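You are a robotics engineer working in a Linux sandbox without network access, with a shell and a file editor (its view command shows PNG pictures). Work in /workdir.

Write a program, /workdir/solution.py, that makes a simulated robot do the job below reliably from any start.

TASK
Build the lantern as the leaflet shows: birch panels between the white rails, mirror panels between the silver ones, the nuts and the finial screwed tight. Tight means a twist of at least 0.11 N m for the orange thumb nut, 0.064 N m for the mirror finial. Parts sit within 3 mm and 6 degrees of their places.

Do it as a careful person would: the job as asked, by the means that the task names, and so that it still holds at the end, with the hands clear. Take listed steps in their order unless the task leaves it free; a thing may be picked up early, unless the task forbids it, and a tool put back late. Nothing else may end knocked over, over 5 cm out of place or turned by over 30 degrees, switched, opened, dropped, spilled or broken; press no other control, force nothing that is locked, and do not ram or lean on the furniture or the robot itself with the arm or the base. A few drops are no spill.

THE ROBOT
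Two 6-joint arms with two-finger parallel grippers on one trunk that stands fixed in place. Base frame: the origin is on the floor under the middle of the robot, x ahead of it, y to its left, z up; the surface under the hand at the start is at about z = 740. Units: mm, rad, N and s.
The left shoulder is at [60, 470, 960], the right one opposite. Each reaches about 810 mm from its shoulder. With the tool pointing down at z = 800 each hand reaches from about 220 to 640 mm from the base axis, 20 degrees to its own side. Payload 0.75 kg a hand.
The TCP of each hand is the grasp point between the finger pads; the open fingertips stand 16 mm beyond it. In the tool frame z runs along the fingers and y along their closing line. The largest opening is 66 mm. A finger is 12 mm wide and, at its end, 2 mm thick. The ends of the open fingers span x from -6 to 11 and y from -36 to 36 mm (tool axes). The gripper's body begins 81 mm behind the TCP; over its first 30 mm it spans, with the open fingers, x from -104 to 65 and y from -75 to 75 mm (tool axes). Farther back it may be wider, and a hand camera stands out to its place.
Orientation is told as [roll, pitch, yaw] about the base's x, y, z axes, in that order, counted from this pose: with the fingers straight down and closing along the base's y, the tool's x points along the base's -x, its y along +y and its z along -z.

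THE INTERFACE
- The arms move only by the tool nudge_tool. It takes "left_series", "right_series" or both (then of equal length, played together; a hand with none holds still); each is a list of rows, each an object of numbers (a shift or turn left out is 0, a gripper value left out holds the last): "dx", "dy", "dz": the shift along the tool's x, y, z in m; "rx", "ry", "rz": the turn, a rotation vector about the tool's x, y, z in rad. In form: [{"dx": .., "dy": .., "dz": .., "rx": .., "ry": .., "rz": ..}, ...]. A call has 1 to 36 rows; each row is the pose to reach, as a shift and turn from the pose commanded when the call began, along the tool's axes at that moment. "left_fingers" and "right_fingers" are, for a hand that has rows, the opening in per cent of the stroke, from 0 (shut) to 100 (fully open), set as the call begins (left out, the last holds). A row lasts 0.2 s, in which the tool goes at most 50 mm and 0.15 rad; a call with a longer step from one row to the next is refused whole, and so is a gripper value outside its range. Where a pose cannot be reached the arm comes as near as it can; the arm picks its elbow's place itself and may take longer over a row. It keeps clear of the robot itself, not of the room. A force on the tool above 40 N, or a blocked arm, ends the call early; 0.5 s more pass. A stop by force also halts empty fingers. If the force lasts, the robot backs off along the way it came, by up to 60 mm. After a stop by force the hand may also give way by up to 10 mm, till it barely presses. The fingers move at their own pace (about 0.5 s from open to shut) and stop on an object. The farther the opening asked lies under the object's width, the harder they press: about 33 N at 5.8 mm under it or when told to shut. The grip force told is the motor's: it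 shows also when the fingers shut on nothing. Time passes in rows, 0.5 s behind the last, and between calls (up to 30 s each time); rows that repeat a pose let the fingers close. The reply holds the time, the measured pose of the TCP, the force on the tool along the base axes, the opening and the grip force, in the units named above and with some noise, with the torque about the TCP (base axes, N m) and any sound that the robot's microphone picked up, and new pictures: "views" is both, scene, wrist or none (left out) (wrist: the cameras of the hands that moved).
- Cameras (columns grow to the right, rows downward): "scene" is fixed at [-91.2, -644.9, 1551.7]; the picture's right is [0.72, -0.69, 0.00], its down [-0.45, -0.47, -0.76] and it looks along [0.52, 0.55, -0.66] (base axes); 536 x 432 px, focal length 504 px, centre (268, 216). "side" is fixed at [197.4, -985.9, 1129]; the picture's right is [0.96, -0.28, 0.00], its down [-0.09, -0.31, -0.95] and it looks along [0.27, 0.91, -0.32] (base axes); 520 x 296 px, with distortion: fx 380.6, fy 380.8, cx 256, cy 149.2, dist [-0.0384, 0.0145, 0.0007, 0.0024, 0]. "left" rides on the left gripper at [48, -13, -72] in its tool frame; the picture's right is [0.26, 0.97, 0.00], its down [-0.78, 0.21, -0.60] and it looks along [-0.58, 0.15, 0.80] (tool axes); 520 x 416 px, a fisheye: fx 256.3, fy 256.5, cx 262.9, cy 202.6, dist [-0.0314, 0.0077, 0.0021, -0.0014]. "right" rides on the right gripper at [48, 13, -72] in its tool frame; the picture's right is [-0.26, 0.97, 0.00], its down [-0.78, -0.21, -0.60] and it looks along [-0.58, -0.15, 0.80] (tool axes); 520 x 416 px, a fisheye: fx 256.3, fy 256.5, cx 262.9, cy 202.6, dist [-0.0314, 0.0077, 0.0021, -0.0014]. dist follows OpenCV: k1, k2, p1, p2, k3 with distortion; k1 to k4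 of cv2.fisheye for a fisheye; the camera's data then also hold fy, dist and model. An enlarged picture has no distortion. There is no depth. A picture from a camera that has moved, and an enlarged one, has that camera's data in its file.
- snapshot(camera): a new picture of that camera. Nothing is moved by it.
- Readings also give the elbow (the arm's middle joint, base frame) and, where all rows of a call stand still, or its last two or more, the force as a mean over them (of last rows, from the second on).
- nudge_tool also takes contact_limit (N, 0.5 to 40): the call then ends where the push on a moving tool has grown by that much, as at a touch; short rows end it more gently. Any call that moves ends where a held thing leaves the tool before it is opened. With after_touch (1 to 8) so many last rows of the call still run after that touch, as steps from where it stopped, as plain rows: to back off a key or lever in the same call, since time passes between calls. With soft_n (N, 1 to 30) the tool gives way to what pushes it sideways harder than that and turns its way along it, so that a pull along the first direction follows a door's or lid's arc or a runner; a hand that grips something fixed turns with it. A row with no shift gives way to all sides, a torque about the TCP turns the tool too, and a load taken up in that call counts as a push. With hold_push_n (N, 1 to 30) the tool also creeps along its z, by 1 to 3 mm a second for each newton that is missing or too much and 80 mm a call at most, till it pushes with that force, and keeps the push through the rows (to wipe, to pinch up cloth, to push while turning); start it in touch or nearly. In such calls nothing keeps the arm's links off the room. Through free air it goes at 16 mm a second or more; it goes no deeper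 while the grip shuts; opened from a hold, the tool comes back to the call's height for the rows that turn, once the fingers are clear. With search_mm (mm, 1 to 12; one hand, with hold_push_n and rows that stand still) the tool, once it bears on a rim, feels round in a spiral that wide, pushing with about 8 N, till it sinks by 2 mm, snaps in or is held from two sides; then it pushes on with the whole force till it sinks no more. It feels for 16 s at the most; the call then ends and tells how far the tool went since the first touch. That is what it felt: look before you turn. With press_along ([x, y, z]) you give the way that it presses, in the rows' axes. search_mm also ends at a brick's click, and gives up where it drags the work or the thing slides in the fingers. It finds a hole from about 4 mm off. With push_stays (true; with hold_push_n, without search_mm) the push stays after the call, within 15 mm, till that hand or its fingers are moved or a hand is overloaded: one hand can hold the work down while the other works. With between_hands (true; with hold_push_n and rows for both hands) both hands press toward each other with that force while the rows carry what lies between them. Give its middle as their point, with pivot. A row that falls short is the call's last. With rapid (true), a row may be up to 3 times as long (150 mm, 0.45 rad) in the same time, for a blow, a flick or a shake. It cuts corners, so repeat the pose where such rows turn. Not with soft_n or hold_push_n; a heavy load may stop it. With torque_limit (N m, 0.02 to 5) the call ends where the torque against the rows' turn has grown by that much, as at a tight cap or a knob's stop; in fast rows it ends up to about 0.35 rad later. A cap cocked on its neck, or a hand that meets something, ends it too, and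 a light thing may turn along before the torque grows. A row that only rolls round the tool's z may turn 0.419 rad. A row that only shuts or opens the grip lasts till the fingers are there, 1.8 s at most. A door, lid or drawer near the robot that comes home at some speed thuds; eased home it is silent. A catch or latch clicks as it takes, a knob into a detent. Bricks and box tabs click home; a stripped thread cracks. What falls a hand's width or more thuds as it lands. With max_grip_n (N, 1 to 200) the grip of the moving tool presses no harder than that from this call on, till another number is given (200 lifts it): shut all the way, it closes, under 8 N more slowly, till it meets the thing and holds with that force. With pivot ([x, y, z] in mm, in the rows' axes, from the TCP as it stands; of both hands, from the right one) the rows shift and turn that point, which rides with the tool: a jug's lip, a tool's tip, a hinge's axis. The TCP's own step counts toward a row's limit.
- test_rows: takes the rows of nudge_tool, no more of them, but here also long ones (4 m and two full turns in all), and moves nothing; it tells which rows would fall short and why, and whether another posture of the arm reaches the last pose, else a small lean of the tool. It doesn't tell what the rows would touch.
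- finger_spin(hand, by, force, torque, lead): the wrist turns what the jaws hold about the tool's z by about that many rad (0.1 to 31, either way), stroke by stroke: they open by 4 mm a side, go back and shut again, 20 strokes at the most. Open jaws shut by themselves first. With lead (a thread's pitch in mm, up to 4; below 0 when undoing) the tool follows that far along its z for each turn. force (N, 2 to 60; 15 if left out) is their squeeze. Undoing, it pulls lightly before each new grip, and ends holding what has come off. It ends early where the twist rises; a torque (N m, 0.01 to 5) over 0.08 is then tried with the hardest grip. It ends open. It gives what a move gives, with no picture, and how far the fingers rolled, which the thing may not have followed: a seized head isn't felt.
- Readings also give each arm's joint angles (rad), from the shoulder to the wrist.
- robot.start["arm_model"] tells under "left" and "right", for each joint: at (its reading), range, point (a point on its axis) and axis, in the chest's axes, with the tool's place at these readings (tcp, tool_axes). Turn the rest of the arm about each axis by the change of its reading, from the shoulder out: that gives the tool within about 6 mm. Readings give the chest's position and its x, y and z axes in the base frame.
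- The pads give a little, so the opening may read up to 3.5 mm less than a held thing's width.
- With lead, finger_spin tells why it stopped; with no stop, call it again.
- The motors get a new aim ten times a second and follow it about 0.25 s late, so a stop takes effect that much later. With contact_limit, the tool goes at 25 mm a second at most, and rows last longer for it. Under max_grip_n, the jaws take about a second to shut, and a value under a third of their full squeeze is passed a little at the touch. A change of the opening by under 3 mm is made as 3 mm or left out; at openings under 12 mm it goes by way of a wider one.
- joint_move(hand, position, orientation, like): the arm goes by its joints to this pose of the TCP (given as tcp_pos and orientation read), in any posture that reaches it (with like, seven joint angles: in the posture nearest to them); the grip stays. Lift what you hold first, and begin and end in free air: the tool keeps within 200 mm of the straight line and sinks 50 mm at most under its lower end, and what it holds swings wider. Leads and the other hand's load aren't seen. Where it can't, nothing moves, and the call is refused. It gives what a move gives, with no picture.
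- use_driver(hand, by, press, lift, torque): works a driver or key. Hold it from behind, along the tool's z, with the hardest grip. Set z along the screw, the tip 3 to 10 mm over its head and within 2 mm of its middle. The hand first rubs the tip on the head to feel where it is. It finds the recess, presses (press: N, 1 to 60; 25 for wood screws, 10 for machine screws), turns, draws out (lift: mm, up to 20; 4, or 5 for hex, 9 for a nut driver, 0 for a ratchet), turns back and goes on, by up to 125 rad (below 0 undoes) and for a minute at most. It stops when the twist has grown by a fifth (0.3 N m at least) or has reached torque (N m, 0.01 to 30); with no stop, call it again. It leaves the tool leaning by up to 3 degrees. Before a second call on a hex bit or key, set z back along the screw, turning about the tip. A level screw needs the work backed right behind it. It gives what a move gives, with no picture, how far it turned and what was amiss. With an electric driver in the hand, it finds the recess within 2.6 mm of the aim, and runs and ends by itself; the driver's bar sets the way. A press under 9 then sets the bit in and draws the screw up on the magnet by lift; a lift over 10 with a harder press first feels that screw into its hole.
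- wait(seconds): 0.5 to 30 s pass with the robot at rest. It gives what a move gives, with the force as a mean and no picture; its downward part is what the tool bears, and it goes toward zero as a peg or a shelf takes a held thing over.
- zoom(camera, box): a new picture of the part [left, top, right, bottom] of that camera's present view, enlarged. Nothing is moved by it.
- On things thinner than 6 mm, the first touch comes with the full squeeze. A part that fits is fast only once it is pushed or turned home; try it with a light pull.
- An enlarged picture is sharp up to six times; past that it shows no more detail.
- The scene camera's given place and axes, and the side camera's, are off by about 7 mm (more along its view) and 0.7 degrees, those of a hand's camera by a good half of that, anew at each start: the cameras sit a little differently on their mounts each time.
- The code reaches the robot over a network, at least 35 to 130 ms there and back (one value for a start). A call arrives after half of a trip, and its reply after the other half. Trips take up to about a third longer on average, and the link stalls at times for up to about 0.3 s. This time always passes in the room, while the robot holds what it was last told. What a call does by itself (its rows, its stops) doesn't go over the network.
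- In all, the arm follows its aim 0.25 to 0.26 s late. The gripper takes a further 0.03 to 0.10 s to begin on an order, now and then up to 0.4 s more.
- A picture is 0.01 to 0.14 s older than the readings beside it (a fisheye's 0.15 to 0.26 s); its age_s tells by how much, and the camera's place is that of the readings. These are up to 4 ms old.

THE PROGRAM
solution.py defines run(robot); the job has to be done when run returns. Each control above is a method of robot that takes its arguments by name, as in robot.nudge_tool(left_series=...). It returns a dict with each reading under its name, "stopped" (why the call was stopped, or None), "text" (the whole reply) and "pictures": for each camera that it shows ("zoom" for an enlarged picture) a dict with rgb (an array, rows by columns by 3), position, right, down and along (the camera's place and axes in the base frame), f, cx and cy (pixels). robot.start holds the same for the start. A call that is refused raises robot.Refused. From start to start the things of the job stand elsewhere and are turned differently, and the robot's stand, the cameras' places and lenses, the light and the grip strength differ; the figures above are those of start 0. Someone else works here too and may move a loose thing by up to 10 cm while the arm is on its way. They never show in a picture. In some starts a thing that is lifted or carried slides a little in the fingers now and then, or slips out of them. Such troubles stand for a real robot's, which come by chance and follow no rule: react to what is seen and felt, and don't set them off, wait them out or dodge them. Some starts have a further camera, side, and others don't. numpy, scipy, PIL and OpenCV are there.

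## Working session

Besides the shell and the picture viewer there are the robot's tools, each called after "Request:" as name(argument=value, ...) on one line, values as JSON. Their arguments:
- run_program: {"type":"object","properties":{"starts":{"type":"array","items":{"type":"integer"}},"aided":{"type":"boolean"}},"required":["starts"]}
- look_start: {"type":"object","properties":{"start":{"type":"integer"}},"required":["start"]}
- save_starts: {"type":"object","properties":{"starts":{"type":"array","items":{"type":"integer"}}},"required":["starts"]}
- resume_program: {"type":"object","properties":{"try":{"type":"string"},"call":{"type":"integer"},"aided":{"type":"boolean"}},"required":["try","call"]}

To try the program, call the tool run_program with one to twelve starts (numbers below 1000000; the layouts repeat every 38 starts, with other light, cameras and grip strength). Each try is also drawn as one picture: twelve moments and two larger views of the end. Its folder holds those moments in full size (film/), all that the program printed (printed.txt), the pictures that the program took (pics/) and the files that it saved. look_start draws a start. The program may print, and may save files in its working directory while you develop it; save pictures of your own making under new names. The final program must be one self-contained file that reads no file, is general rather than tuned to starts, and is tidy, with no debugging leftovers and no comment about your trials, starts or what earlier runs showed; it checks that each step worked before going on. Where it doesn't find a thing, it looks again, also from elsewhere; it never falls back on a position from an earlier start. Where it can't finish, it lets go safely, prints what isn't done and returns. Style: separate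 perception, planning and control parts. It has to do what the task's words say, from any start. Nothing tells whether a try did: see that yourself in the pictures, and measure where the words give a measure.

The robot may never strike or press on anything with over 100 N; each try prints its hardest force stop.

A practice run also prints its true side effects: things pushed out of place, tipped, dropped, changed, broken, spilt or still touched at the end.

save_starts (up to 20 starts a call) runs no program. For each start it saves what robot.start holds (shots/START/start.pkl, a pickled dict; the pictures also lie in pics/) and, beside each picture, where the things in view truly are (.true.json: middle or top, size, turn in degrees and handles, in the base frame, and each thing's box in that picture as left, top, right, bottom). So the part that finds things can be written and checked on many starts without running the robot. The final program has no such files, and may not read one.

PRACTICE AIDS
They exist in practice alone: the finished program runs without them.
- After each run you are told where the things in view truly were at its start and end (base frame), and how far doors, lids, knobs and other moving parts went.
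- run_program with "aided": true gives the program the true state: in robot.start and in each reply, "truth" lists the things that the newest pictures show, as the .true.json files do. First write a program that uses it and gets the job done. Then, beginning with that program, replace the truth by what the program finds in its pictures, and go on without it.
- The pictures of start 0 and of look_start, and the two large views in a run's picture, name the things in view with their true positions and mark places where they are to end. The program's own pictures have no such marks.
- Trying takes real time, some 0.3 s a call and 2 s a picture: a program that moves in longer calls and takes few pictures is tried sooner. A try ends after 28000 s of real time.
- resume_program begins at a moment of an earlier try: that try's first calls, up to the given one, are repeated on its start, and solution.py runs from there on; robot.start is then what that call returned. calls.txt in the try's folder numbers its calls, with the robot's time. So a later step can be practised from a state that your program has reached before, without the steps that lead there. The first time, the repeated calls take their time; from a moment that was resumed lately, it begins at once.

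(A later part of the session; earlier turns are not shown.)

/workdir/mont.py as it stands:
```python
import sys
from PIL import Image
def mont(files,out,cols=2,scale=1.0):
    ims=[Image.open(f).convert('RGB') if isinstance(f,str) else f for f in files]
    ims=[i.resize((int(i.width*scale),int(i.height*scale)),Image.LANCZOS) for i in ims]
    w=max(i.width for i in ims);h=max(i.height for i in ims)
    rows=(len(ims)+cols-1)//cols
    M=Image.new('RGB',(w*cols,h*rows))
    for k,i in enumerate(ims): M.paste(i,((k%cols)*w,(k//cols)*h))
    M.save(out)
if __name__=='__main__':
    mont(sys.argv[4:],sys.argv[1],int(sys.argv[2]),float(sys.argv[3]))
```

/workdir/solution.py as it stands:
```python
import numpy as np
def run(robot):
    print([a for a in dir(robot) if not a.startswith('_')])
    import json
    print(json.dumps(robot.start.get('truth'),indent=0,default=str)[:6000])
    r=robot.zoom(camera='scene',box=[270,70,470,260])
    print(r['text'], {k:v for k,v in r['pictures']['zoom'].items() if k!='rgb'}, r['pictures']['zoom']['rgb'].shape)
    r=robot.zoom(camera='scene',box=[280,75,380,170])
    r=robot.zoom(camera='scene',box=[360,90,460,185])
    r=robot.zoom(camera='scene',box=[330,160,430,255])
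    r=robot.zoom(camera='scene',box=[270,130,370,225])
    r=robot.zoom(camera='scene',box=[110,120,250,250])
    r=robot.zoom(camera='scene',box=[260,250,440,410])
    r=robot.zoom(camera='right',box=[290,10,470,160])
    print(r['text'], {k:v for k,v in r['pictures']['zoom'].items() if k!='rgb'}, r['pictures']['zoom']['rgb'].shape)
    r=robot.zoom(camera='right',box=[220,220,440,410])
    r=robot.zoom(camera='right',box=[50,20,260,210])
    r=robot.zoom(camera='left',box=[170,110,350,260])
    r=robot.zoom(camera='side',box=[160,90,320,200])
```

View /workdir/tmp/a.png

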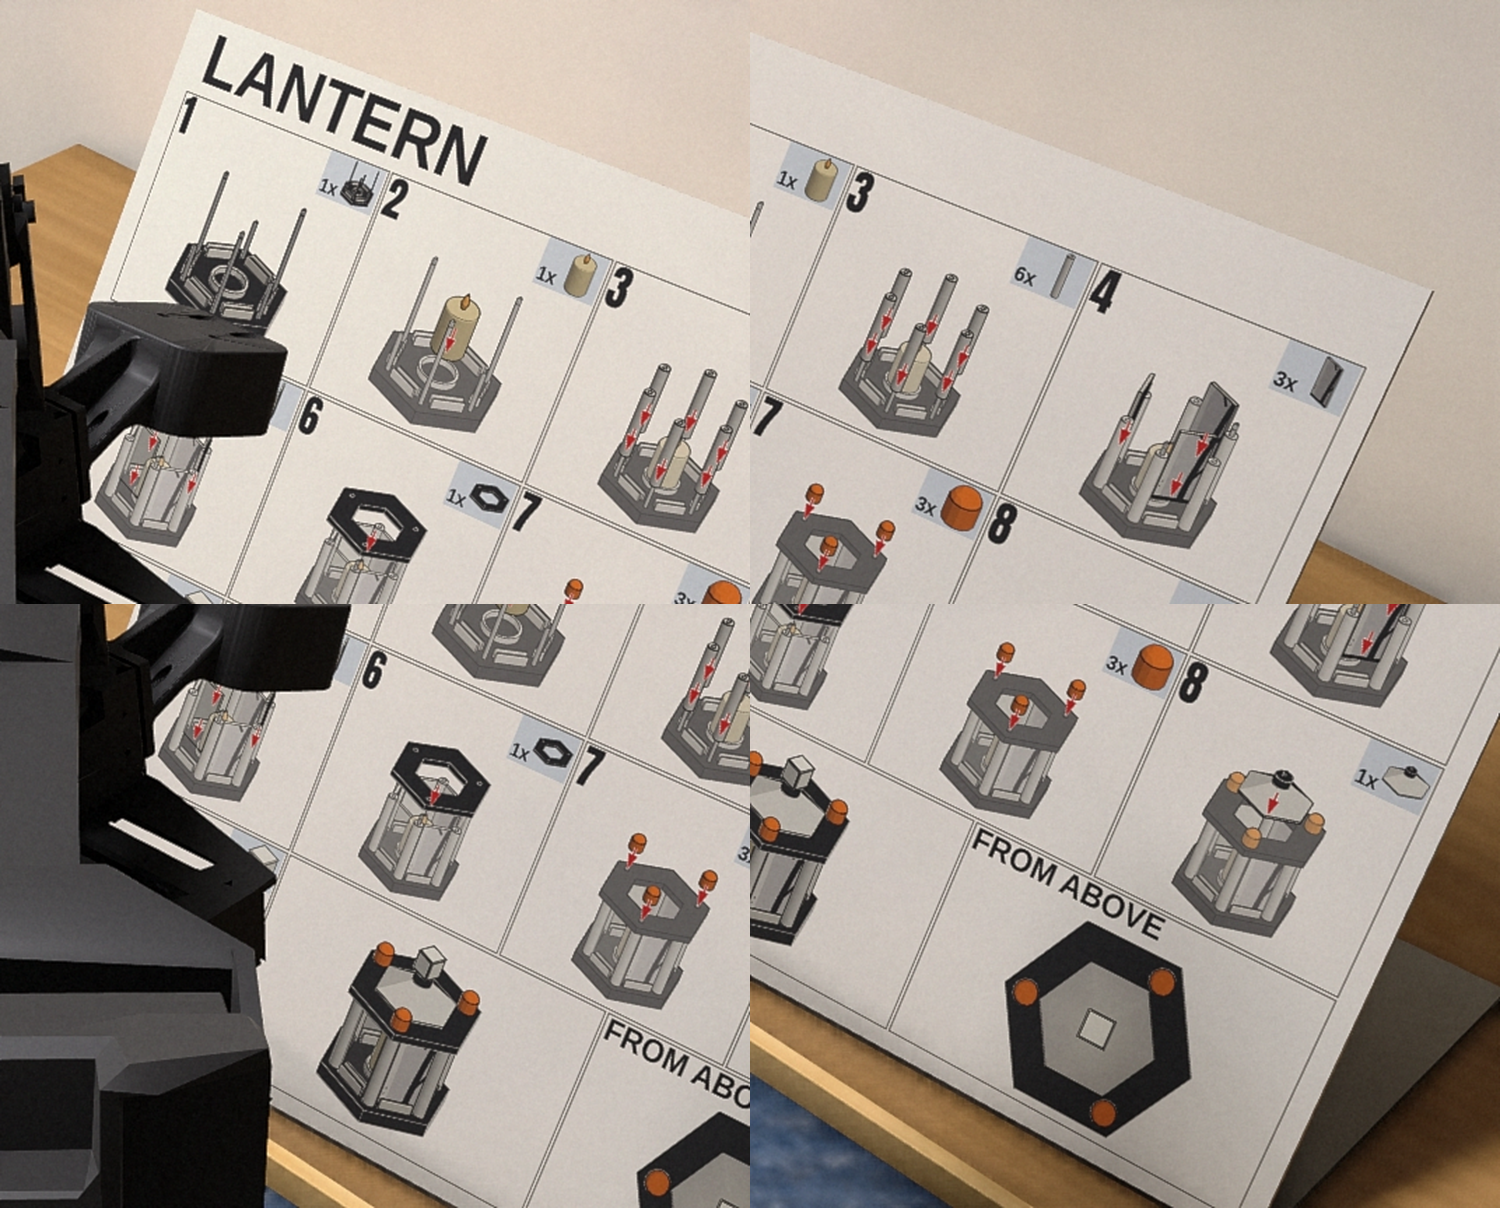

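View /workdir/tmp/b.png

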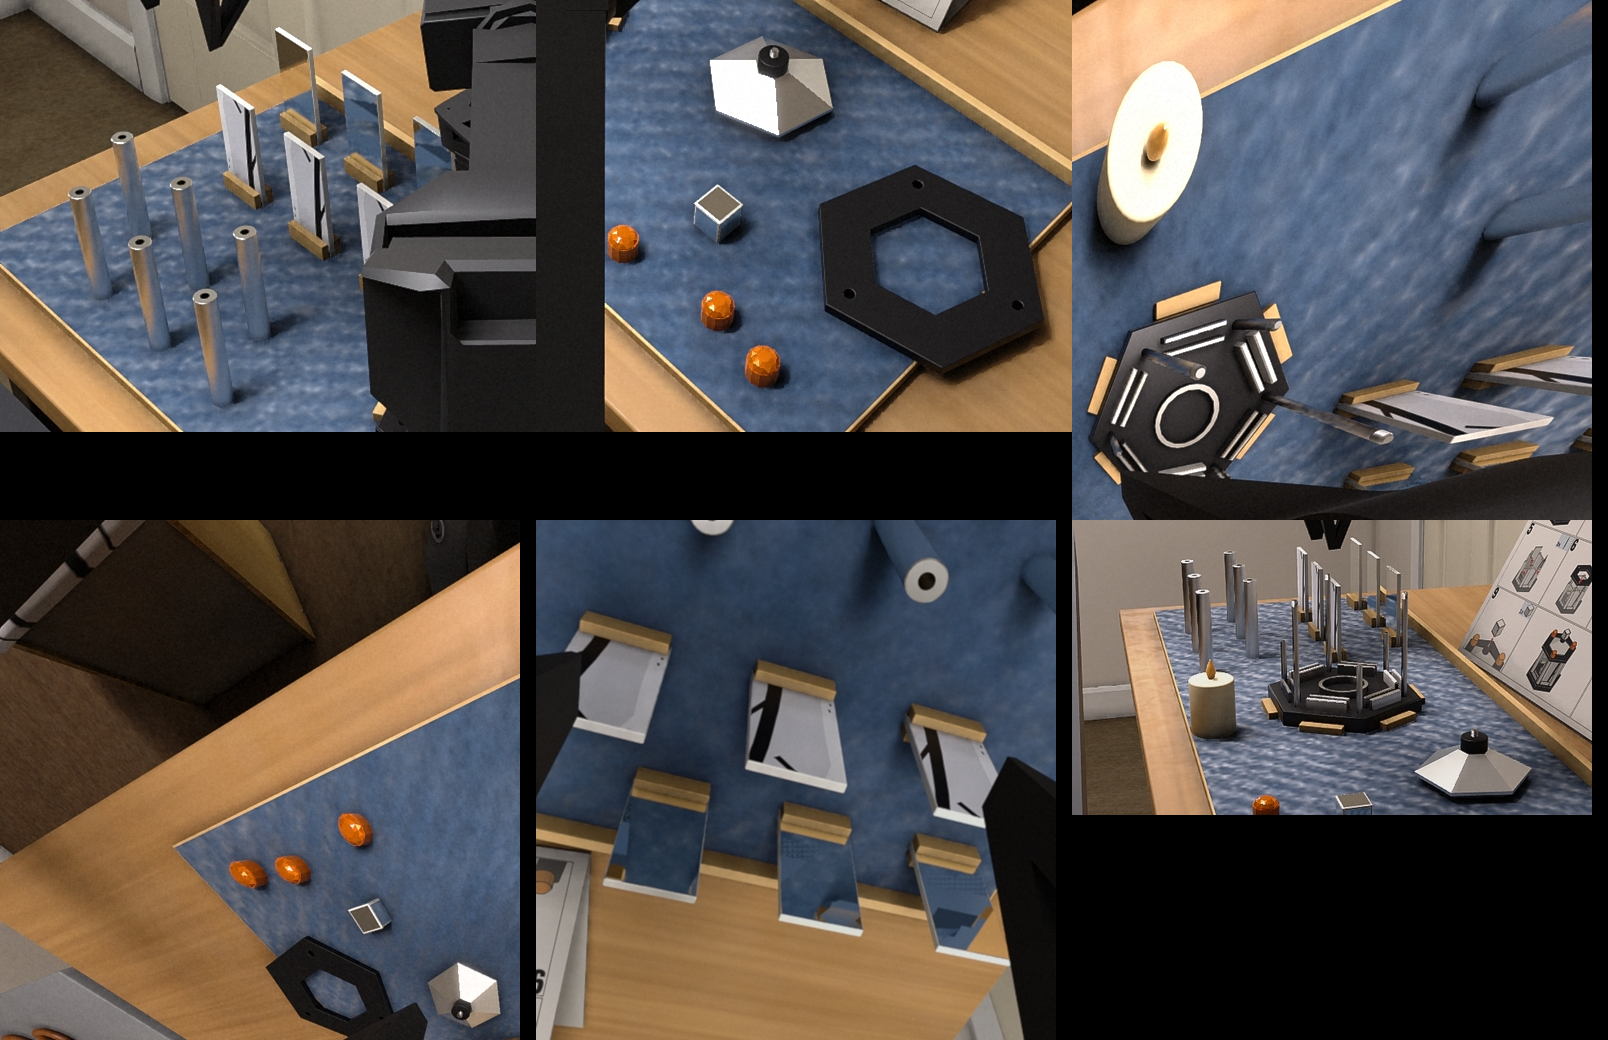

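```bash
cd /workdir; python3 - <<'E'
import json,glob,pickle
from PIL import Image
from mont import mont
ims=[]
for s in range(20):
    d=pickle.load(open(f'shots/{s}/start.pkl','rb'))
    ims.append(Image.fromarray(d['pictures']['scene']['rgb']))
    T={}
    for f in glob.glob(f'shots/{s}/pics/*.true.json'):
        for t in json.load(open(f))['things']:
            T[(t['name'],tuple(t['centre']))]=t
    print(s,list(d['pictures']), d['pictures']['scene']['position'], d['pictures']['scene']['f'], d['pictures']['left']['f'],d['pictures']['left']['rgb'].shape, d['left_tcp_pos'],d['right_tcp_pos'],d['chest position'], d['arm_model']['left']['point'][0])
    if s<6: print('   ',[(k[0][:8],[int(c) for c in k[1]],int(t['yaw'])) for k,t in sorted(T.items())])
    else: print('   ',[(k[0][:8],[int(c) for c in k[1]],int(t['yaw'])) for k,t in sorted(T.items()) if 'panel' not in k[0] and 'post' not in k[0]])
mont(ims[:12],'tmp/a.png',4,0.85)
E
```

```text
0 ['scene', 'right', 'left', 'side'] [ -91.2 -644.9 1551.7] 504.1 256.3 (416, 520, 3) [368.3, 196.3, 1018.6] [394.8, -130.8, 965.3] [-0.1, 0.0, 959.9] [60.0, 470.0, -48.0]
    [('battery ', [299, -51, 787], 45), ('birch pa', [470, 145, 797], -90), ('birch pa', [470, 235, 797], -90), ('birch pa', [470, 325, 797], -90), ('lantern ', [504, -227, 774], -132), ('mirror p', [555, 185, 797], -90), ('mirror p', [555, 275, 797], -90), ('mirror p', [555, 365, 797], -90), ('orange t', [315, -255, 760], -90), ('silver p', [315, 135, 797], -90), ('silver p', [315, 215, 797], -90), ('silver p', [315, 295, 797], -90), ('silver p', [375, 175, 797], -90), ('silver p', [375, 255, 797], -90), ('silver p', [375, 335, 797], -90), ('top fram', [461, -408, 754], 102)]
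1 ['scene', 'right', 'left', 'side'] [ 772.5  501.8 1591.6] 528.6 256.3 (416, 520, 3) [351.1, 225.5, 1028.5] [336.7, -103.5, 1013.5] [-0.1, 0.0, 960.1] [60.0, 470.0, -48.0]
    [('battery ', [574, -39, 787], -161), ('birch pa', [470, 95, 797], -90), ('birch pa', [470, 185, 797], -90), ('birch pa', [470, 275, 797], -90), ('lantern ', [478, -236, 774], -170), ('mirror p', [555, 135, 797], -90), ('mirror p', [555, 225, 797], -90), ('mirror p', [555, 315, 797], -90), ('orange t', [315, -305, 760], -90), ('silver p', [315, 85, 797], -90), ('silver p', [315, 165, 797], -90), ('silver p', [315, 245, 797], -90), ('silver p', [375, 125, 797], -90), ('silver p', [375, 205, 797], -90), ('silver p', [375, 285, 797], -90), ('top fram', [498, -470, 754], 15)]
2 ['scene', 'right', 'left', 'side'] [  181.8 -1148.3  1616.4] 593.5 256.3 (416, 520, 3) [356.8, 216.7, 1028.1] [278.1, -74.7, 1057.6] [0.0, 0.0, 960.0] [60.0, 470.0, -48.0]
    [('battery ', [456, -163, 787], 77), ('birch pa', [520, 145, 797], -90), ('birch pa', [520, 235, 797], -90), ('birch pa', [520, 325, 797], -90), ('lantern ', [578, -230, 774], -32), ('mirror p', [605, 185, 797], -90), ('mirror p', [605, 275, 797], -90), ('mirror p', [605, 365, 797], -90), ('orange t', [365, -255, 760], -90), ('silver p', [365, 135, 797], -90), ('silver p', [365, 215, 797], -90), ('silver p', [365, 295, 797], -90), ('silver p', [425, 175, 797], -90), ('silver p', [425, 255, 797], -90), ('silver p', [425, 335, 797], -90), ('top fram', [565, -422, 754], 99)]
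3 ['scene', 'right', 'left', 'side'] [  93.5  992.  1858.8] 593.5 256.3 (416, 520, 3) [362.3, 380.3, 1072.7] [288.7, 8.3, 1038.1] [0.0, -0.1, 959.8] [60.0, 470.0, -48.0]
    [('battery ', [290, 61, 787], 87), ('birch pa', [470, 295, 797], -90), ('birch pa', [470, 385, 797], -90), ('birch pa', [470, 475, 797], -90), ('lantern ', [453, -14, 774], -7), ('mirror p', [555, 335, 797], -90), ('mirror p', [555, 425, 797], -90), ('mirror p', [555, 515, 797], -90), ('orange t', [315, -105, 760], -90), ('silver p', [315, 285, 797], -90), ('silver p', [315, 365, 797], -90), ('silver p', [315, 445, 797], -90), ('silver p', [375, 325, 797], -90), ('silver p', [375, 405, 797], -90), ('silver p', [375, 485, 797], -90), ('top fram', [447, -302, 754], 131)]
4 ['scene', 'right', 'left', 'side'] [ 555.6  747.  1570.3] 530.3 256.3 (416, 520, 3) [324.6, 336.4, 1055.7] [288.3, -6.3, 1039.8] [0.2, -0.0, 960.1] [60.0, 470.0, -48.0]
    [('battery ', [557, 23, 787], -41), ('birch pa', [470, 245, 797], -90), ('birch pa', [470, 335, 797], -90), ('birch pa', [470, 425, 797], -90), ('lantern ', [500, -80, 774], -90), ('mirror p', [555, 285, 797], -90), ('mirror p', [555, 375, 797], -90), ('mirror p', [555, 465, 797], -90), ('orange t', [315, -155, 760], -90), ('silver p', [315, 235, 797], -90), ('silver p', [315, 315, 797], -90), ('silver p', [315, 395, 797], -90), ('silver p', [375, 275, 797], -90), ('silver p', [375, 355, 797], -90), ('silver p', [375, 435, 797], -90), ('top fram', [505, -236, 754], -90)]
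5 ['scene', 'right', 'left', 'side'] [1005.   544.6 1525.3] 488.2 256.3 (416, 520, 3) [345.7, 235.0, 1068.4] [344.7, -67.6, 964.7] [0.0, -0.1, 960.0] [60.0, 470.0, -48.0]
    [('battery ', [411, -150, 787], 163), ('birch pa', [570, 195, 797], -90), ('birch pa', [570, 285, 797], -90), ('birch pa', [570, 375, 797], -90), ('lantern ', [616, -198, 774], 4), ('mirror p', [655, 235, 797], -90), ('mirror p', [655, 325, 797], -90), ('mirror p', [655, 415, 797], -90), ('orange t', [415, -205, 760], -90), ('silver p', [415, 185, 797], -90), ('silver p', [415, 265, 797], -90), ('silver p', [415, 345, 797], -90), ('silver p', [475, 225, 797], -90), ('silver p', [475, 305, 797], -90), ('silver p', [475, 385, 797], -90), ('top fram', [585, -382, 754], -60)]
6 ['scene', 'right', 'left', 'side'] [ 724.3 -747.  1419.6] 419.5 256.3 (416, 520, 3) [399.6, 292.9, 1065.8] [346.4, -66.3, 1025.5] [-0.1, -0.0, 959.8] [60.0, 470.0, -48.0]
    [('battery ', [349, -52, 787], -75), ('lantern ', [550, -180, 774], -90), ('orange t', [365, -255, 760], -90), ('top fram', [555, -336, 754], -90)]
7 ['scene', 'right', 'left', 'side'] [ 874.2  651.1 1455.4] 507.5 256.3 (416, 520, 3) [374.8, 401.8, 994.3] [352.6, 14.5, 963.5] [-0.1, 0.1, 959.8] [60.0, 470.0, -48.0]
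    [('battery ', [283, 80, 787], -21), ('lantern ', [491, -151, 774], -10), ('orange t', [307, -148, 760], 76), ('top fram', [468, -326, 754], -86)]
8 ['scene', 'right', 'left', 'side'] [ 554.2  442.8 1697.9] 499.3 256.3 (416, 520, 3) [312.9, 164.5, 1076.3] [276.7, -79.7, 1061.0] [-0.1, -0.1, 959.9] [60.0, 470.0, -48.0]
    [('battery ', [286, -102, 787], -97), ('lantern ', [444, -241, 774], 59), ('orange t', [315, -305, 760], -90), ('top fram', [456, -484, 754], 180)]
9 ['scene', 'right', 'left', 'side'] [ 821.7  554.7 1523.3] 487.1 256.3 (416, 520, 3) [368.6, 311.4, 1026.5] [343.2, -77.3, 986.5] [0.0, 0.1, 960.0] [60.0, 470.0, -48.0]
    [('battery ', [336, -138, 787], -45), ('lantern ', [450, -130, 774], -90), ('orange t', [283, -208, 760], -66), ('top fram', [455, -286, 754], -90)]
10 ['scene', 'right', 'left', 'side'] [ 210.8 -735.2 1435.7] 433.2 256.3 (416, 520, 3) [351.7, 274.2, 1082.3] [335.1, -110.4, 1037.7] [-0.0, 0.0, 960.0] [60.0, 470.0, -48.0]
    [('battery ', [337, 42, 787], 82), ('lantern ', [336, -160, 774], 67), ('orange t', [365, -255, 760], -90), ('top fram', [548, -252, 754], -2)]
11 ['scene', 'right', 'left', 'side'] [ 908.4  602.7 1520.5] 493.8 256.3 (416, 520, 3) [300.5, 341.1, 1034.1] [351.1, -21.1, 963.9] [0.0, -0.1, 959.7] [60.0, 470.0, -48.0]
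    [('battery ', [328, 58, 787], 31), ('lantern ', [561, -150, 774], 174), ('orange t', [365, -155, 760], -90), ('top fram', [510, -336, 754], 93)]
12 ['scene', 'right', 'left', 'side'] [  203.3 -1109.4  1547.9] 593.5 256.3 (416, 520, 3) [422.0, 271.9, 1026.6] [273.8, -90.6, 1078.2] [0.0, 0.0, 960.0] [60.0, 470.0, -48.0]
    [('battery ', [397, -210, 787], 42), ('lantern ', [500, -180, 774], -90), ('orange t', [297, -237, 760], 146), ('top fram', [505, -336, 754], -90)]
13 ['scene', 'right', 'left', 'side'] [ 481.9  572.5 1653.2] 498.1 256.3 (416, 520, 3) [313.0, 164.3, 1071.4] [331.0, -122.3, 1055.4] [-0.1, 0.0, 960.1] [60.0, 470.0, -48.0]
    [('battery ', [331, -92, 787], -121), ('lantern ', [550, -180, 774], -90), ('orange t', [354, -261, 760], -170), ('top fram', [505, -453, 754], -76)]
14 ['scene', 'right', 'left', 'side'] [ 198.5 -152.6 1983.8] 558.6 256.3 (416, 520, 3) [327.1, 713.9, 996.4] [335.1, -110.1, 1049.1] [0.1, -0.1, 960.0] [60.0, 470.0, -48.0]
    [('battery ', [430, -266, 787], 43), ('lantern ', [583, -235, 774], -20), ('orange t', [365, -305, 760], -90), ('top fram', [512, -446, 754], -90)]
15 ['scene', 'right', 'left', 'side'] [  66.7  561.4 1632.5] 516.1 256.3 (416, 520, 3) [348.5, 229.0, 1008.8] [285.3, -41.4, 1050.1] [-0.1, 0.0, 960.0] [60.0, 470.0, -48.0]
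    [('battery ', [429, -100, 787], 8), ('lantern ', [550, -130, 774], -90), ('orange t', [382, -216, 760], -146), ('top fram', [573, -351, 754], 28)]
16 ['scene', 'right', 'left', 'side'] [ 203.3  761.2 1437.4] 593.5 256.3 (416, 520, 3) [305.7, 177.9, 1093.0] [275.5, -86.8, 1086.1] [-0.1, 0.1, 960.0] [60.0, 470.0, -48.0]
    [('battery ', [361, -110, 787], 44), ('lantern ', [582, -182, 774], -149), ('orange t', [346, -256, 760], -180), ('top fram', [550, -429, 754], 81)]
17 ['scene', 'right', 'left', 'side'] [ -64.2 -616.7 1905.9] 590.6 256.3 (416, 520, 3) [399.2, 290.7, 1011.5] [341.6, -84.1, 965.0] [0.0, -0.1, 959.8] [60.0, 470.0, -48.0]
    [('battery ', [569, -15, 787], 19), ('lantern ', [316, -116, 774], -11), ('orange t', [315, -205, 760], -90), ('top fram', [494, -299, 754], -3)]
18 ['scene', 'right', 'left', 'side'] [ 348.9 -752.1 1526.7] 441.9 256.3 (416, 520, 3) [303.8, 740.0, 1070.8] [339.6, -93.9, 990.8] [0.0, -0.1, 960.1] [60.0, 470.0, -48.0]
    [('battery ', [386, -187, 787], -61), ('lantern ', [589, -166, 774], -179), ('orange t', [415, -255, 760], -90), ('top fram', [605, -336, 754], -90)]
19 ['scene', 'right', 'left', 'side'] [  747.7 -1005.5  1709.1] 546.3 256.3 (416, 520, 3) [420.8, 415.1, 1089.3] [344.6, -68.8, 964.9] [0.0, -0.2, 960.1] [60.0, 470.0, -48.1]
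    [('battery ', [438, -120, 787], 2), ('lantern ', [346, 96, 774], -103), ('orange t', [365, -155, 760], -90), ('top fram', [526, -334, 754], -120)]
```

View /workdir/tmp/a.png

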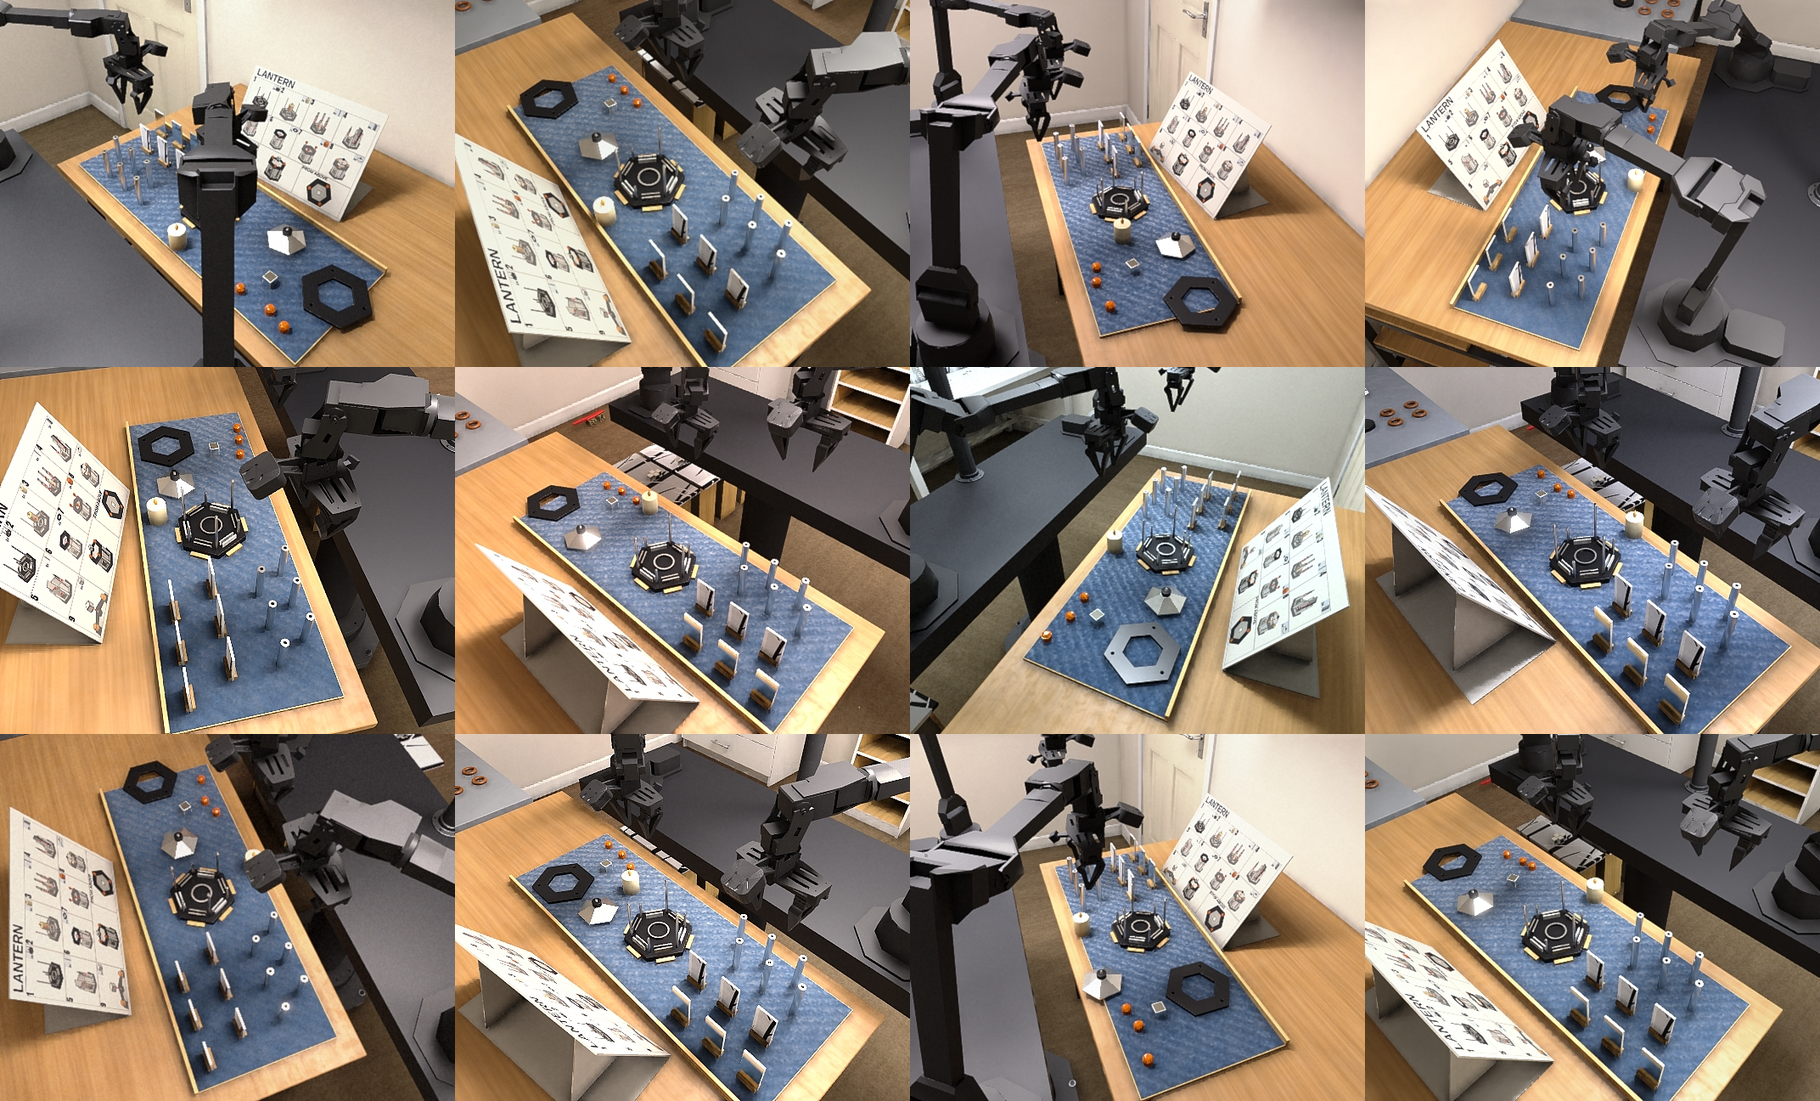

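```bash
cd /workdir; df -h . | tail -1; cat > cam.py <<'E'
import numpy as np, cv2
def project(p, X):
    X=np.asarray(X,float)
    R=np.array([p['right'],p['down'],p['along']],float)
    c=(X-np.asarray(p['position']))@R.T
    fy=p.get('fy',p['f'])
    if p.get('model')=='fisheye':
        r=np.hypot(c[...,0],c[...,1]); th=np.arctan2(r,c[...,2]); k=p['dist']
        td=th*(1+k[0]*th**2+k[1]*th**4+k[2]*th**6+k[3]*th**8); s=td/np.maximum(r,1e-9)
        return np.stack([p['f']*c[...,0]*s+p['cx'],fy*c[...,1]*s+p['cy']],-1)
    x=c[...,0]/c[...,2];y=c[...,1]/c[...,2]
    if 'dist' in p:
        k1,k2,p1,p2,k3=p['dist'];r2=x*x+y*y;s=1+k1*r2+k2*r2**2+k3*r2**3
        x,y=x*s+2*p1*x*y+p2*(r2+2*x*x),y*s+p1*(r2+2*y*y)+2*p2*x*y
    return np.stack([p['f']*x+p['cx'],fy*y+p['cy']],-1)
def ortho(p,x0,x1,y0,y1,z,res=1.0):
    xs=np.arange(x1,x0,-res);ys=np.arange(y1,y0,-res)
    X=np.stack(np.broadcast_arrays(xs[:,None],ys[None,:],z),-1)
    uv=project(p,X).astype(np.float32)
    return cv2.remap(p['rgb'],uv[...,0],uv[...,1],cv2.INTER_CUBIC)
E
python3 - <<'E'
import json,glob,pickle,numpy as np,cv2
from PIL import Image
from mont import mont
from cam import *
ims=[]
for s in range(20):
    d=pickle.load(open(f'shots/{s}/start.pkl','rb'))
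    T={}
    for f in glob.glob(f'shots/{s}/pics/*.true.json'):
        for t in json.load(open(f))['things']:
            T[(t['name'],tuple(t['centre']))]=t
    P=np.array(sorted(k[1] for k in T if 'post' in k[0]))
    o=P[0,:2]-[315,135]
    print(s,o,end='; ')
    im=ortho(d['pictures']['scene'],230+o[0],630+o[0],-520+o[1],420+o[1],755,2.0)
    cv2.putText(im,str(s),(5,20),0,0.7,(255,0,0),2)
    cv2.drawMarker(im,(210,100),(255,0,0),0,10)
    ims.append(Image.fromarray(im))
mont(ims,'tmp/a.png',4,1)
E
```

```text
/dev/vda        252G  1.4G   80G   2% /
0 [0. 0.]; 1 [  0. -50.]; 2 [50.  0.]; 3 [  0. 150.]; 4 [  0. 100.]; 5 [100.  50.]; 6 [50.  0.]; 7 [  0. 100.]; 8 [  0. -50.]; 9 [-50.  50.]; 10 [50.  0.]; 11 [ 50. 100.]; 12 [0. 0.]; 13 [50.  0.]; 14 [ 50. -50.]; 15 [50. 50.]; 16 [50.  0.]; 17 [ 0. 50.]; 18 [100.   0.]; 19 [ 50. 100.]; 
```

View /workdir/tmp/a.png

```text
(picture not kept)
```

```bash
cd /workdir; ls
python3 - <<'E'
import pickle,numpy as np
np.set_printoptions(precision=2,suppress=True,linewidth=160)
from scipy.spatial.transform import Rotation as Rot
for s in (0,5,14):
  d=pickle.load(open(f'shots/{s}/start.pkl','rb'))
  for h in ('left','right'):
    m=d['arm_model'][h]
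    P=np.array(m['point']);A=np.array(m['axis']);q=np.array(m['at']);tcp=np.array(m['tcp']);R=np.array(m['tool_axes']).T
    # go to zero config
    for j in range(6,-1,-1):
        if j==2: continue
        r=Rot.from_rotvec(-q[j]*A[j]/np.linalg.norm(A[j])).as_matrix()
        for k in range(j+1,7):
            P[k]=P[j]+r@(P[k]-P[j]);A[k]=r@A[k]
        tcp=P[j]+r@(tcp-P[j]);R=r@R
    print(s,h,(P-P[1]).tolist().__repr__()[:0],(P-P[1])[[3,4,5,6]].ravel(),tcp-P[1]);print(A.ravel(),R.ravel())
E
```

```text
cam.py
mont.py
pics
runs
shots
solution.py
start0
tmp
0 left  [ 59.53   0.01 299.98  59.51  -0.03 500.03  59.6   -0.01 600.02  59.58  -0.   704.74] [ 59.58   0.08 799.75]
[ 0.  0. -1.  0.  1.  0.  0.  0.  0.  0.  1. -0. -0.  0. -1.  0.  1. -0. -0. -0. -1.] [ 1.  0. -0. -0.  1.  0.  0. -0.  1.]
0 right  [ 59.48   0.   300.    59.43  -0.02 500.08  59.51  -0.02 600.13  59.56  -0.05 704.85] [ 59.51  -0.02 799.86]
[ 0.  0.  1. -0.  1.  0.  0.  0.  0. -0.  1.  0. -0. -0.  1. -0.  1.  0. -0. -0.  1.] [ 1. -0. -0.  0.  1. -0.  0.  0.  1.]
5 left  [ 59.55  -0.   299.96  59.52   0.05 499.95  59.5   -0.02 599.91  59.47   0.02 704.62] [ 59.42   0.02 799.63]
[ 0.  0. -1.  0.  1.  0.  0.  0.  0.  0.  1.  0. -0.  0. -1.  0.  1.  0. -0. -0. -1.] [ 1.  0. -0. -0.  1.  0.  0.  0.  1.]
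5 right  [ 59.54   0.03 300.02  59.54   0.05 500.01  59.48   0.02 600.02  59.51   0.03 704.84] [ 59.35   0.07 799.85]
[ 0.  0.  1.  0.  1.  0.  0.  0.  0.  0.  1. -0. -0.  0.  1. -0.  1. -0. -0. -0.  1.] [ 1. -0. -0.  0.  1. -0.  0. -0.  1.]
14 left  [ 59.58  -0.04 300.01  59.63   0.   500.01  59.6   -0.01 600.03  59.57   0.   704.77] [ 59.57  -0.05 799.81]
[ 0.  0. -1. -0.  1.  0.  0.  0.  0. -0.  1. -0. -0.  0. -1. -0.  1. -0. -0. -0. -1.] [ 1.  0. -0. -0.  1.  0.  0. -0.  1.]
14 right  [ 59.54  -0.03 300.01  59.52   0.05 500.05  59.61   0.05 600.02  59.61   0.05 704.74] [ 59.52   0.03 799.75]
[ 0.  0.  1.  0.  1.  0.  0.  0.  0.  0.  1.  0. -0. -0.  1.  0.  1.  0.  0.  0.  1.] [ 1. -0. -0.  0.  1.  0.  0. -0.  1.]
```

```bash
cd /workdir; mkdir -p dev; cat > dev/base.py <<'E'
import numpy as np, cv2, pickle, time, os
from scipy.spatial.transform import Rotation as Rot
np.set_printoptions(precision=2,suppress=True,linewidth=160)
R_DOWN=np.diag([-1.,1.,-1.])
SH={'left':np.array([60.,470,960]),'right':np.array([60.,-470,960])}
SG={'left':-1.,'right':1.}
def rv(v): return Rot.from_rotvec(v).as_matrix()
def lg(R): return Rot.from_matrix(R).as_rotvec()
def Rz(a): c,s=np.cos(a),np.sin(a); return np.array([[c,-s,0],[s,c,0],[0,0,1.]])
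def Ry(a): c,s=np.cos(a),np.sin(a); return np.array([[c,0,s],[0,1.,0],[-s,0,c]])
def Rx(a): c,s=np.cos(a),np.sin(a); return np.array([[1.,0,0],[0,c,-s],[0,s,c]])
def T(R,p):
    M=np.eye(4);M[:3,:3]=R;M[:3,3]=p;return M
def inv(M): return T(M[:3,:3].T,-M[:3,:3].T@M[:3,3])
def rpy2R(o): return Rot.from_euler('xyz',o).as_matrix()@R_DOWN
def R2rpy(R): return Rot.from_matrix(R@R_DOWN.T).as_euler('xyz')
def fk(h,q):
    s=SG[h]
    R=Rz(s*q[0])@Ry(q[1]);p=SH[h]+R@[59.55,0,300]
    R=R@Ry(q[2]);p=p+R@[0,0,300]
    R=R@Rz(s*q[3])@Ry(q[4])@Rz(s*q[5])
    return T(R,p+R@[0,0,199.8])
def ik(h,M,like=None):
    s=SG[h];w=M[:3,3]-199.8*M[:3,2]-SH[h]
    a=np.arctan2(w[1],w[0]);r=np.hypot(w[0],w[1]);d=np.linalg.norm(w)
    L1=np.hypot(59.55,300);b=np.arctan2(59.55,300)
    c=(d*d-L1*L1-300**2)/(2*L1*300)
    if c>1: return None
    e=np.arccos(c);q1=np.arctan2(r,w[2])-np.arctan2(300*np.sin(e),L1+300*np.cos(e))-b;q2=e+b
    W=(Rz(a)@Ry(q1+q2)).T@M[:3,:3]
    q4=np.arccos(np.clip(W[2,2],-1,1));q3=np.arctan2(W[1,2],W[0,2]);q5=np.arctan2(W[2,1],-W[2,0])
    q=np.array([s*a,q1,q2,s*q3,q4,s*q5])
    if like is not None:
        wrap=lambda x:(x+np.pi)%(2*np.pi)-np.pi
        q2_=q.copy();q2_[3]=wrap(q[3]+np.pi);q2_[4]=-q[4];q2_[5]=wrap(q[5]+np.pi)
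        if np.abs(q2_-like).sum()<np.abs(q-like).sum(): q=q2_
    return q
def lean(az,tilt,roll=0): return Rz(az)@Ry(-tilt)@R_DOWN@Rz(roll)
def pose_of(r,h): return T(rpy2R(r[h+'_orientation']),r[h+'_tcp_pos'])
def q_of(r,h): return np.delete(np.array(r[h+'_joint angles']),2)
class Log:
    def __init__(s,robot):
        s.r=robot;s.log=[];s.start=robot.start;s.Refused=robot.Refused;s.add('start',{},robot.start);s.t0=time.time()
    def add(s,n,a,r,**k):
        r=dict(r)
        if r.get('pictures'):
            r['pictures']={c:{**p,'rgb':cv2.imencode('.png',p['rgb'])[1]} for c,p in r['pictures'].items()}
        s.log.append(dict(name=n,args=a,reply=r,**k))
    def note(s,**k): s.log[-1].update(k)
    def __getattr__(s,n):
        def f(**a):
            r=getattr(s.r,n)(**a);s.add(n,a,r,wall=time.time()-s.t0);return r
        return f
    def save(s): pickle.dump(s.log,open('log.pkl','wb'))
def load(path):
    L=pickle.load(open(path+'/log.pkl','rb'))
    for e in L:
        for p in (e['reply'].get('pictures') or {}).values(): p['rgb']=cv2.imdecode(p['rgb'],1)
    return L
class Arm:
    def __init__(s,robot,h):
        s.r=robot;s.h=h;s.last=robot.start;s.cmd=pose_of(robot.start,h)
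    def jm(s,M):
        s.last=s.r.joint_move(hand=s.h,position=M[:3,3].tolist(),orientation=R2rpy(M[:3,:3]).tolist())
        s.cmd=M.copy();s.r.note(cmd=M.copy(),hand=s.h);return s.last
    def go(s,M,step=30,astep=0.12,hold=0,fingers=None,**k):
        D=inv(s.cmd)@M;v=lg(D[:3,:3]);n=int(max(1,np.ceil(np.linalg.norm(D[:3,3])/step),np.ceil(np.linalg.norm(v)/astep)))
        rows=[dict(zip(('dx','dy','dz','rx','ry','rz'),map(float,np.r_[D[:3,3]/1000,v]*i/n))) for i in range(1,n+1)]
        rows+=[rows[-1]]*hold
        if fingers is not None: k[s.h+'_fingers']=fingers
        s.last=s.r.nudge_tool(**{s.h+'_series':rows},**k);s.cmd=M.copy();s.r.note(cmd=M.copy(),hand=s.h)
        if s.last['stopped']: print('STOP',s.last['stopped'])
        return s.last
    def rep(s,tag=''):
        M=pose_of(s.last,s.h);qc=ik(s.h,s.cmd,q_of(s.last,s.h));qm=ik(s.h,M,q_of(s.last,s.h))
        print(tag,s.h[0],'t%.1f'%s.last['t'],'dp',M[:3,3]-s.cmd[:3,3],'dq',None if qc is None or qm is None else (qm-qc)*1000,'F',s.last[s.h+'_force'])
E
cat > dev/e1.py <<'E'
def run(robot):
    r=Log(robot)
    try: main(r)
    finally: r.save()
def main(r):
    print(os.getcwd(), os.path.exists('/workdir/cam.py'), os.cpu_count())
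    L,R=Arm(r,'left'),Arm(r,'right')
    d=np.radians
    L.jm(T(lean(d(-30),0),[330,330,1000]));L.rep('jm');print(L.last['text'])
    R.jm(T(lean(d(50),d(0)),[400,-50,960]));R.rep('jm')
    B=np.array([430,0,0.])
    for k,(p,az,t,ro) in enumerate([((400,-50,950),50,0,0),((400,-40,920),50,0,0),((380,-60,900),50,10,0),((420,-20,920),50,0,90),((420,-20,920),50,0,-90),((420,-10,930),50,25,-150),((450,20,930),50,30,-160),((450,20,930),50,30,-80),((450,20,930),50,30,0),((350,-100,900),50,20,0),((330,-120,830),50,20,0),((330,-120,830),50,-10,0),((330,-120,930),50,0,0)]):
        M=T(lean(d(az),d(t),d(ro)),p)
        if ik('right',M) is None: print('skip',k);continue
        R.go(M,hold=2,views='wrist');R.rep(k)
        if k in (1,2,5,6,10):
            pic=R.last['pictures']['right']
            c=np.array([pic['right'],pic['down'],pic['along']])@(B+[0,0,765]-pic['position'])
            th=np.arctan2(np.hypot(c[0],c[1]),c[2]);u=c[:2]/np.hypot(c[0],c[1])*th*256+[263,203]
            for w in (100,):
                r.zoom(camera='right',box=[float(max(0,u[0]-w)),float(max(0,u[1]-w)),float(min(519,u[0]+w)),float(min(415,u[1]+w))])
    R.go(T(lean(0,0),[330,-330,950]),hold=2,views='wrist');R.rep()
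    for k,(p,az,t,ro) in enumerate([((330,250,950),0,0,0),((330,250,900),0,0,0),((330,180,900),-45,0,0),((400,180,900),-45,0,90),((450,220,900),-45,0,-90),((480,220,900),0,0,0),((480,220,900),0,30,0),((400,60,930),-50,0,0),((400,60,930),-50,30,0),((430,10,940),-50,30,80),((430,10,940),-50,30,150)]):
        M=T(lean(d(az),d(t),d(ro)),p)
        if ik('left',M) is None: print('skip',k);continue
        L.go(M,hold=2,views='wrist');L.rep(k)
    M=T(lean(d(-50),d(30)),(400,60,930));L.go(M,hold=2);L.rep()
    for ax in range(3):
        for st in [1,1,1,1,1,1,1,1,-1,-1,-1,-1,-1,-1,-1,-1]:
            M[ax,3]+=st*1.5;L.go(M);L.rep('ax%d %+d'%(ax,st))
    print([round(e.get('wall',0),1) for e in r.log])
E
cat dev/base.py dev/e1.py > solution.py
```

```text
(no output)
```

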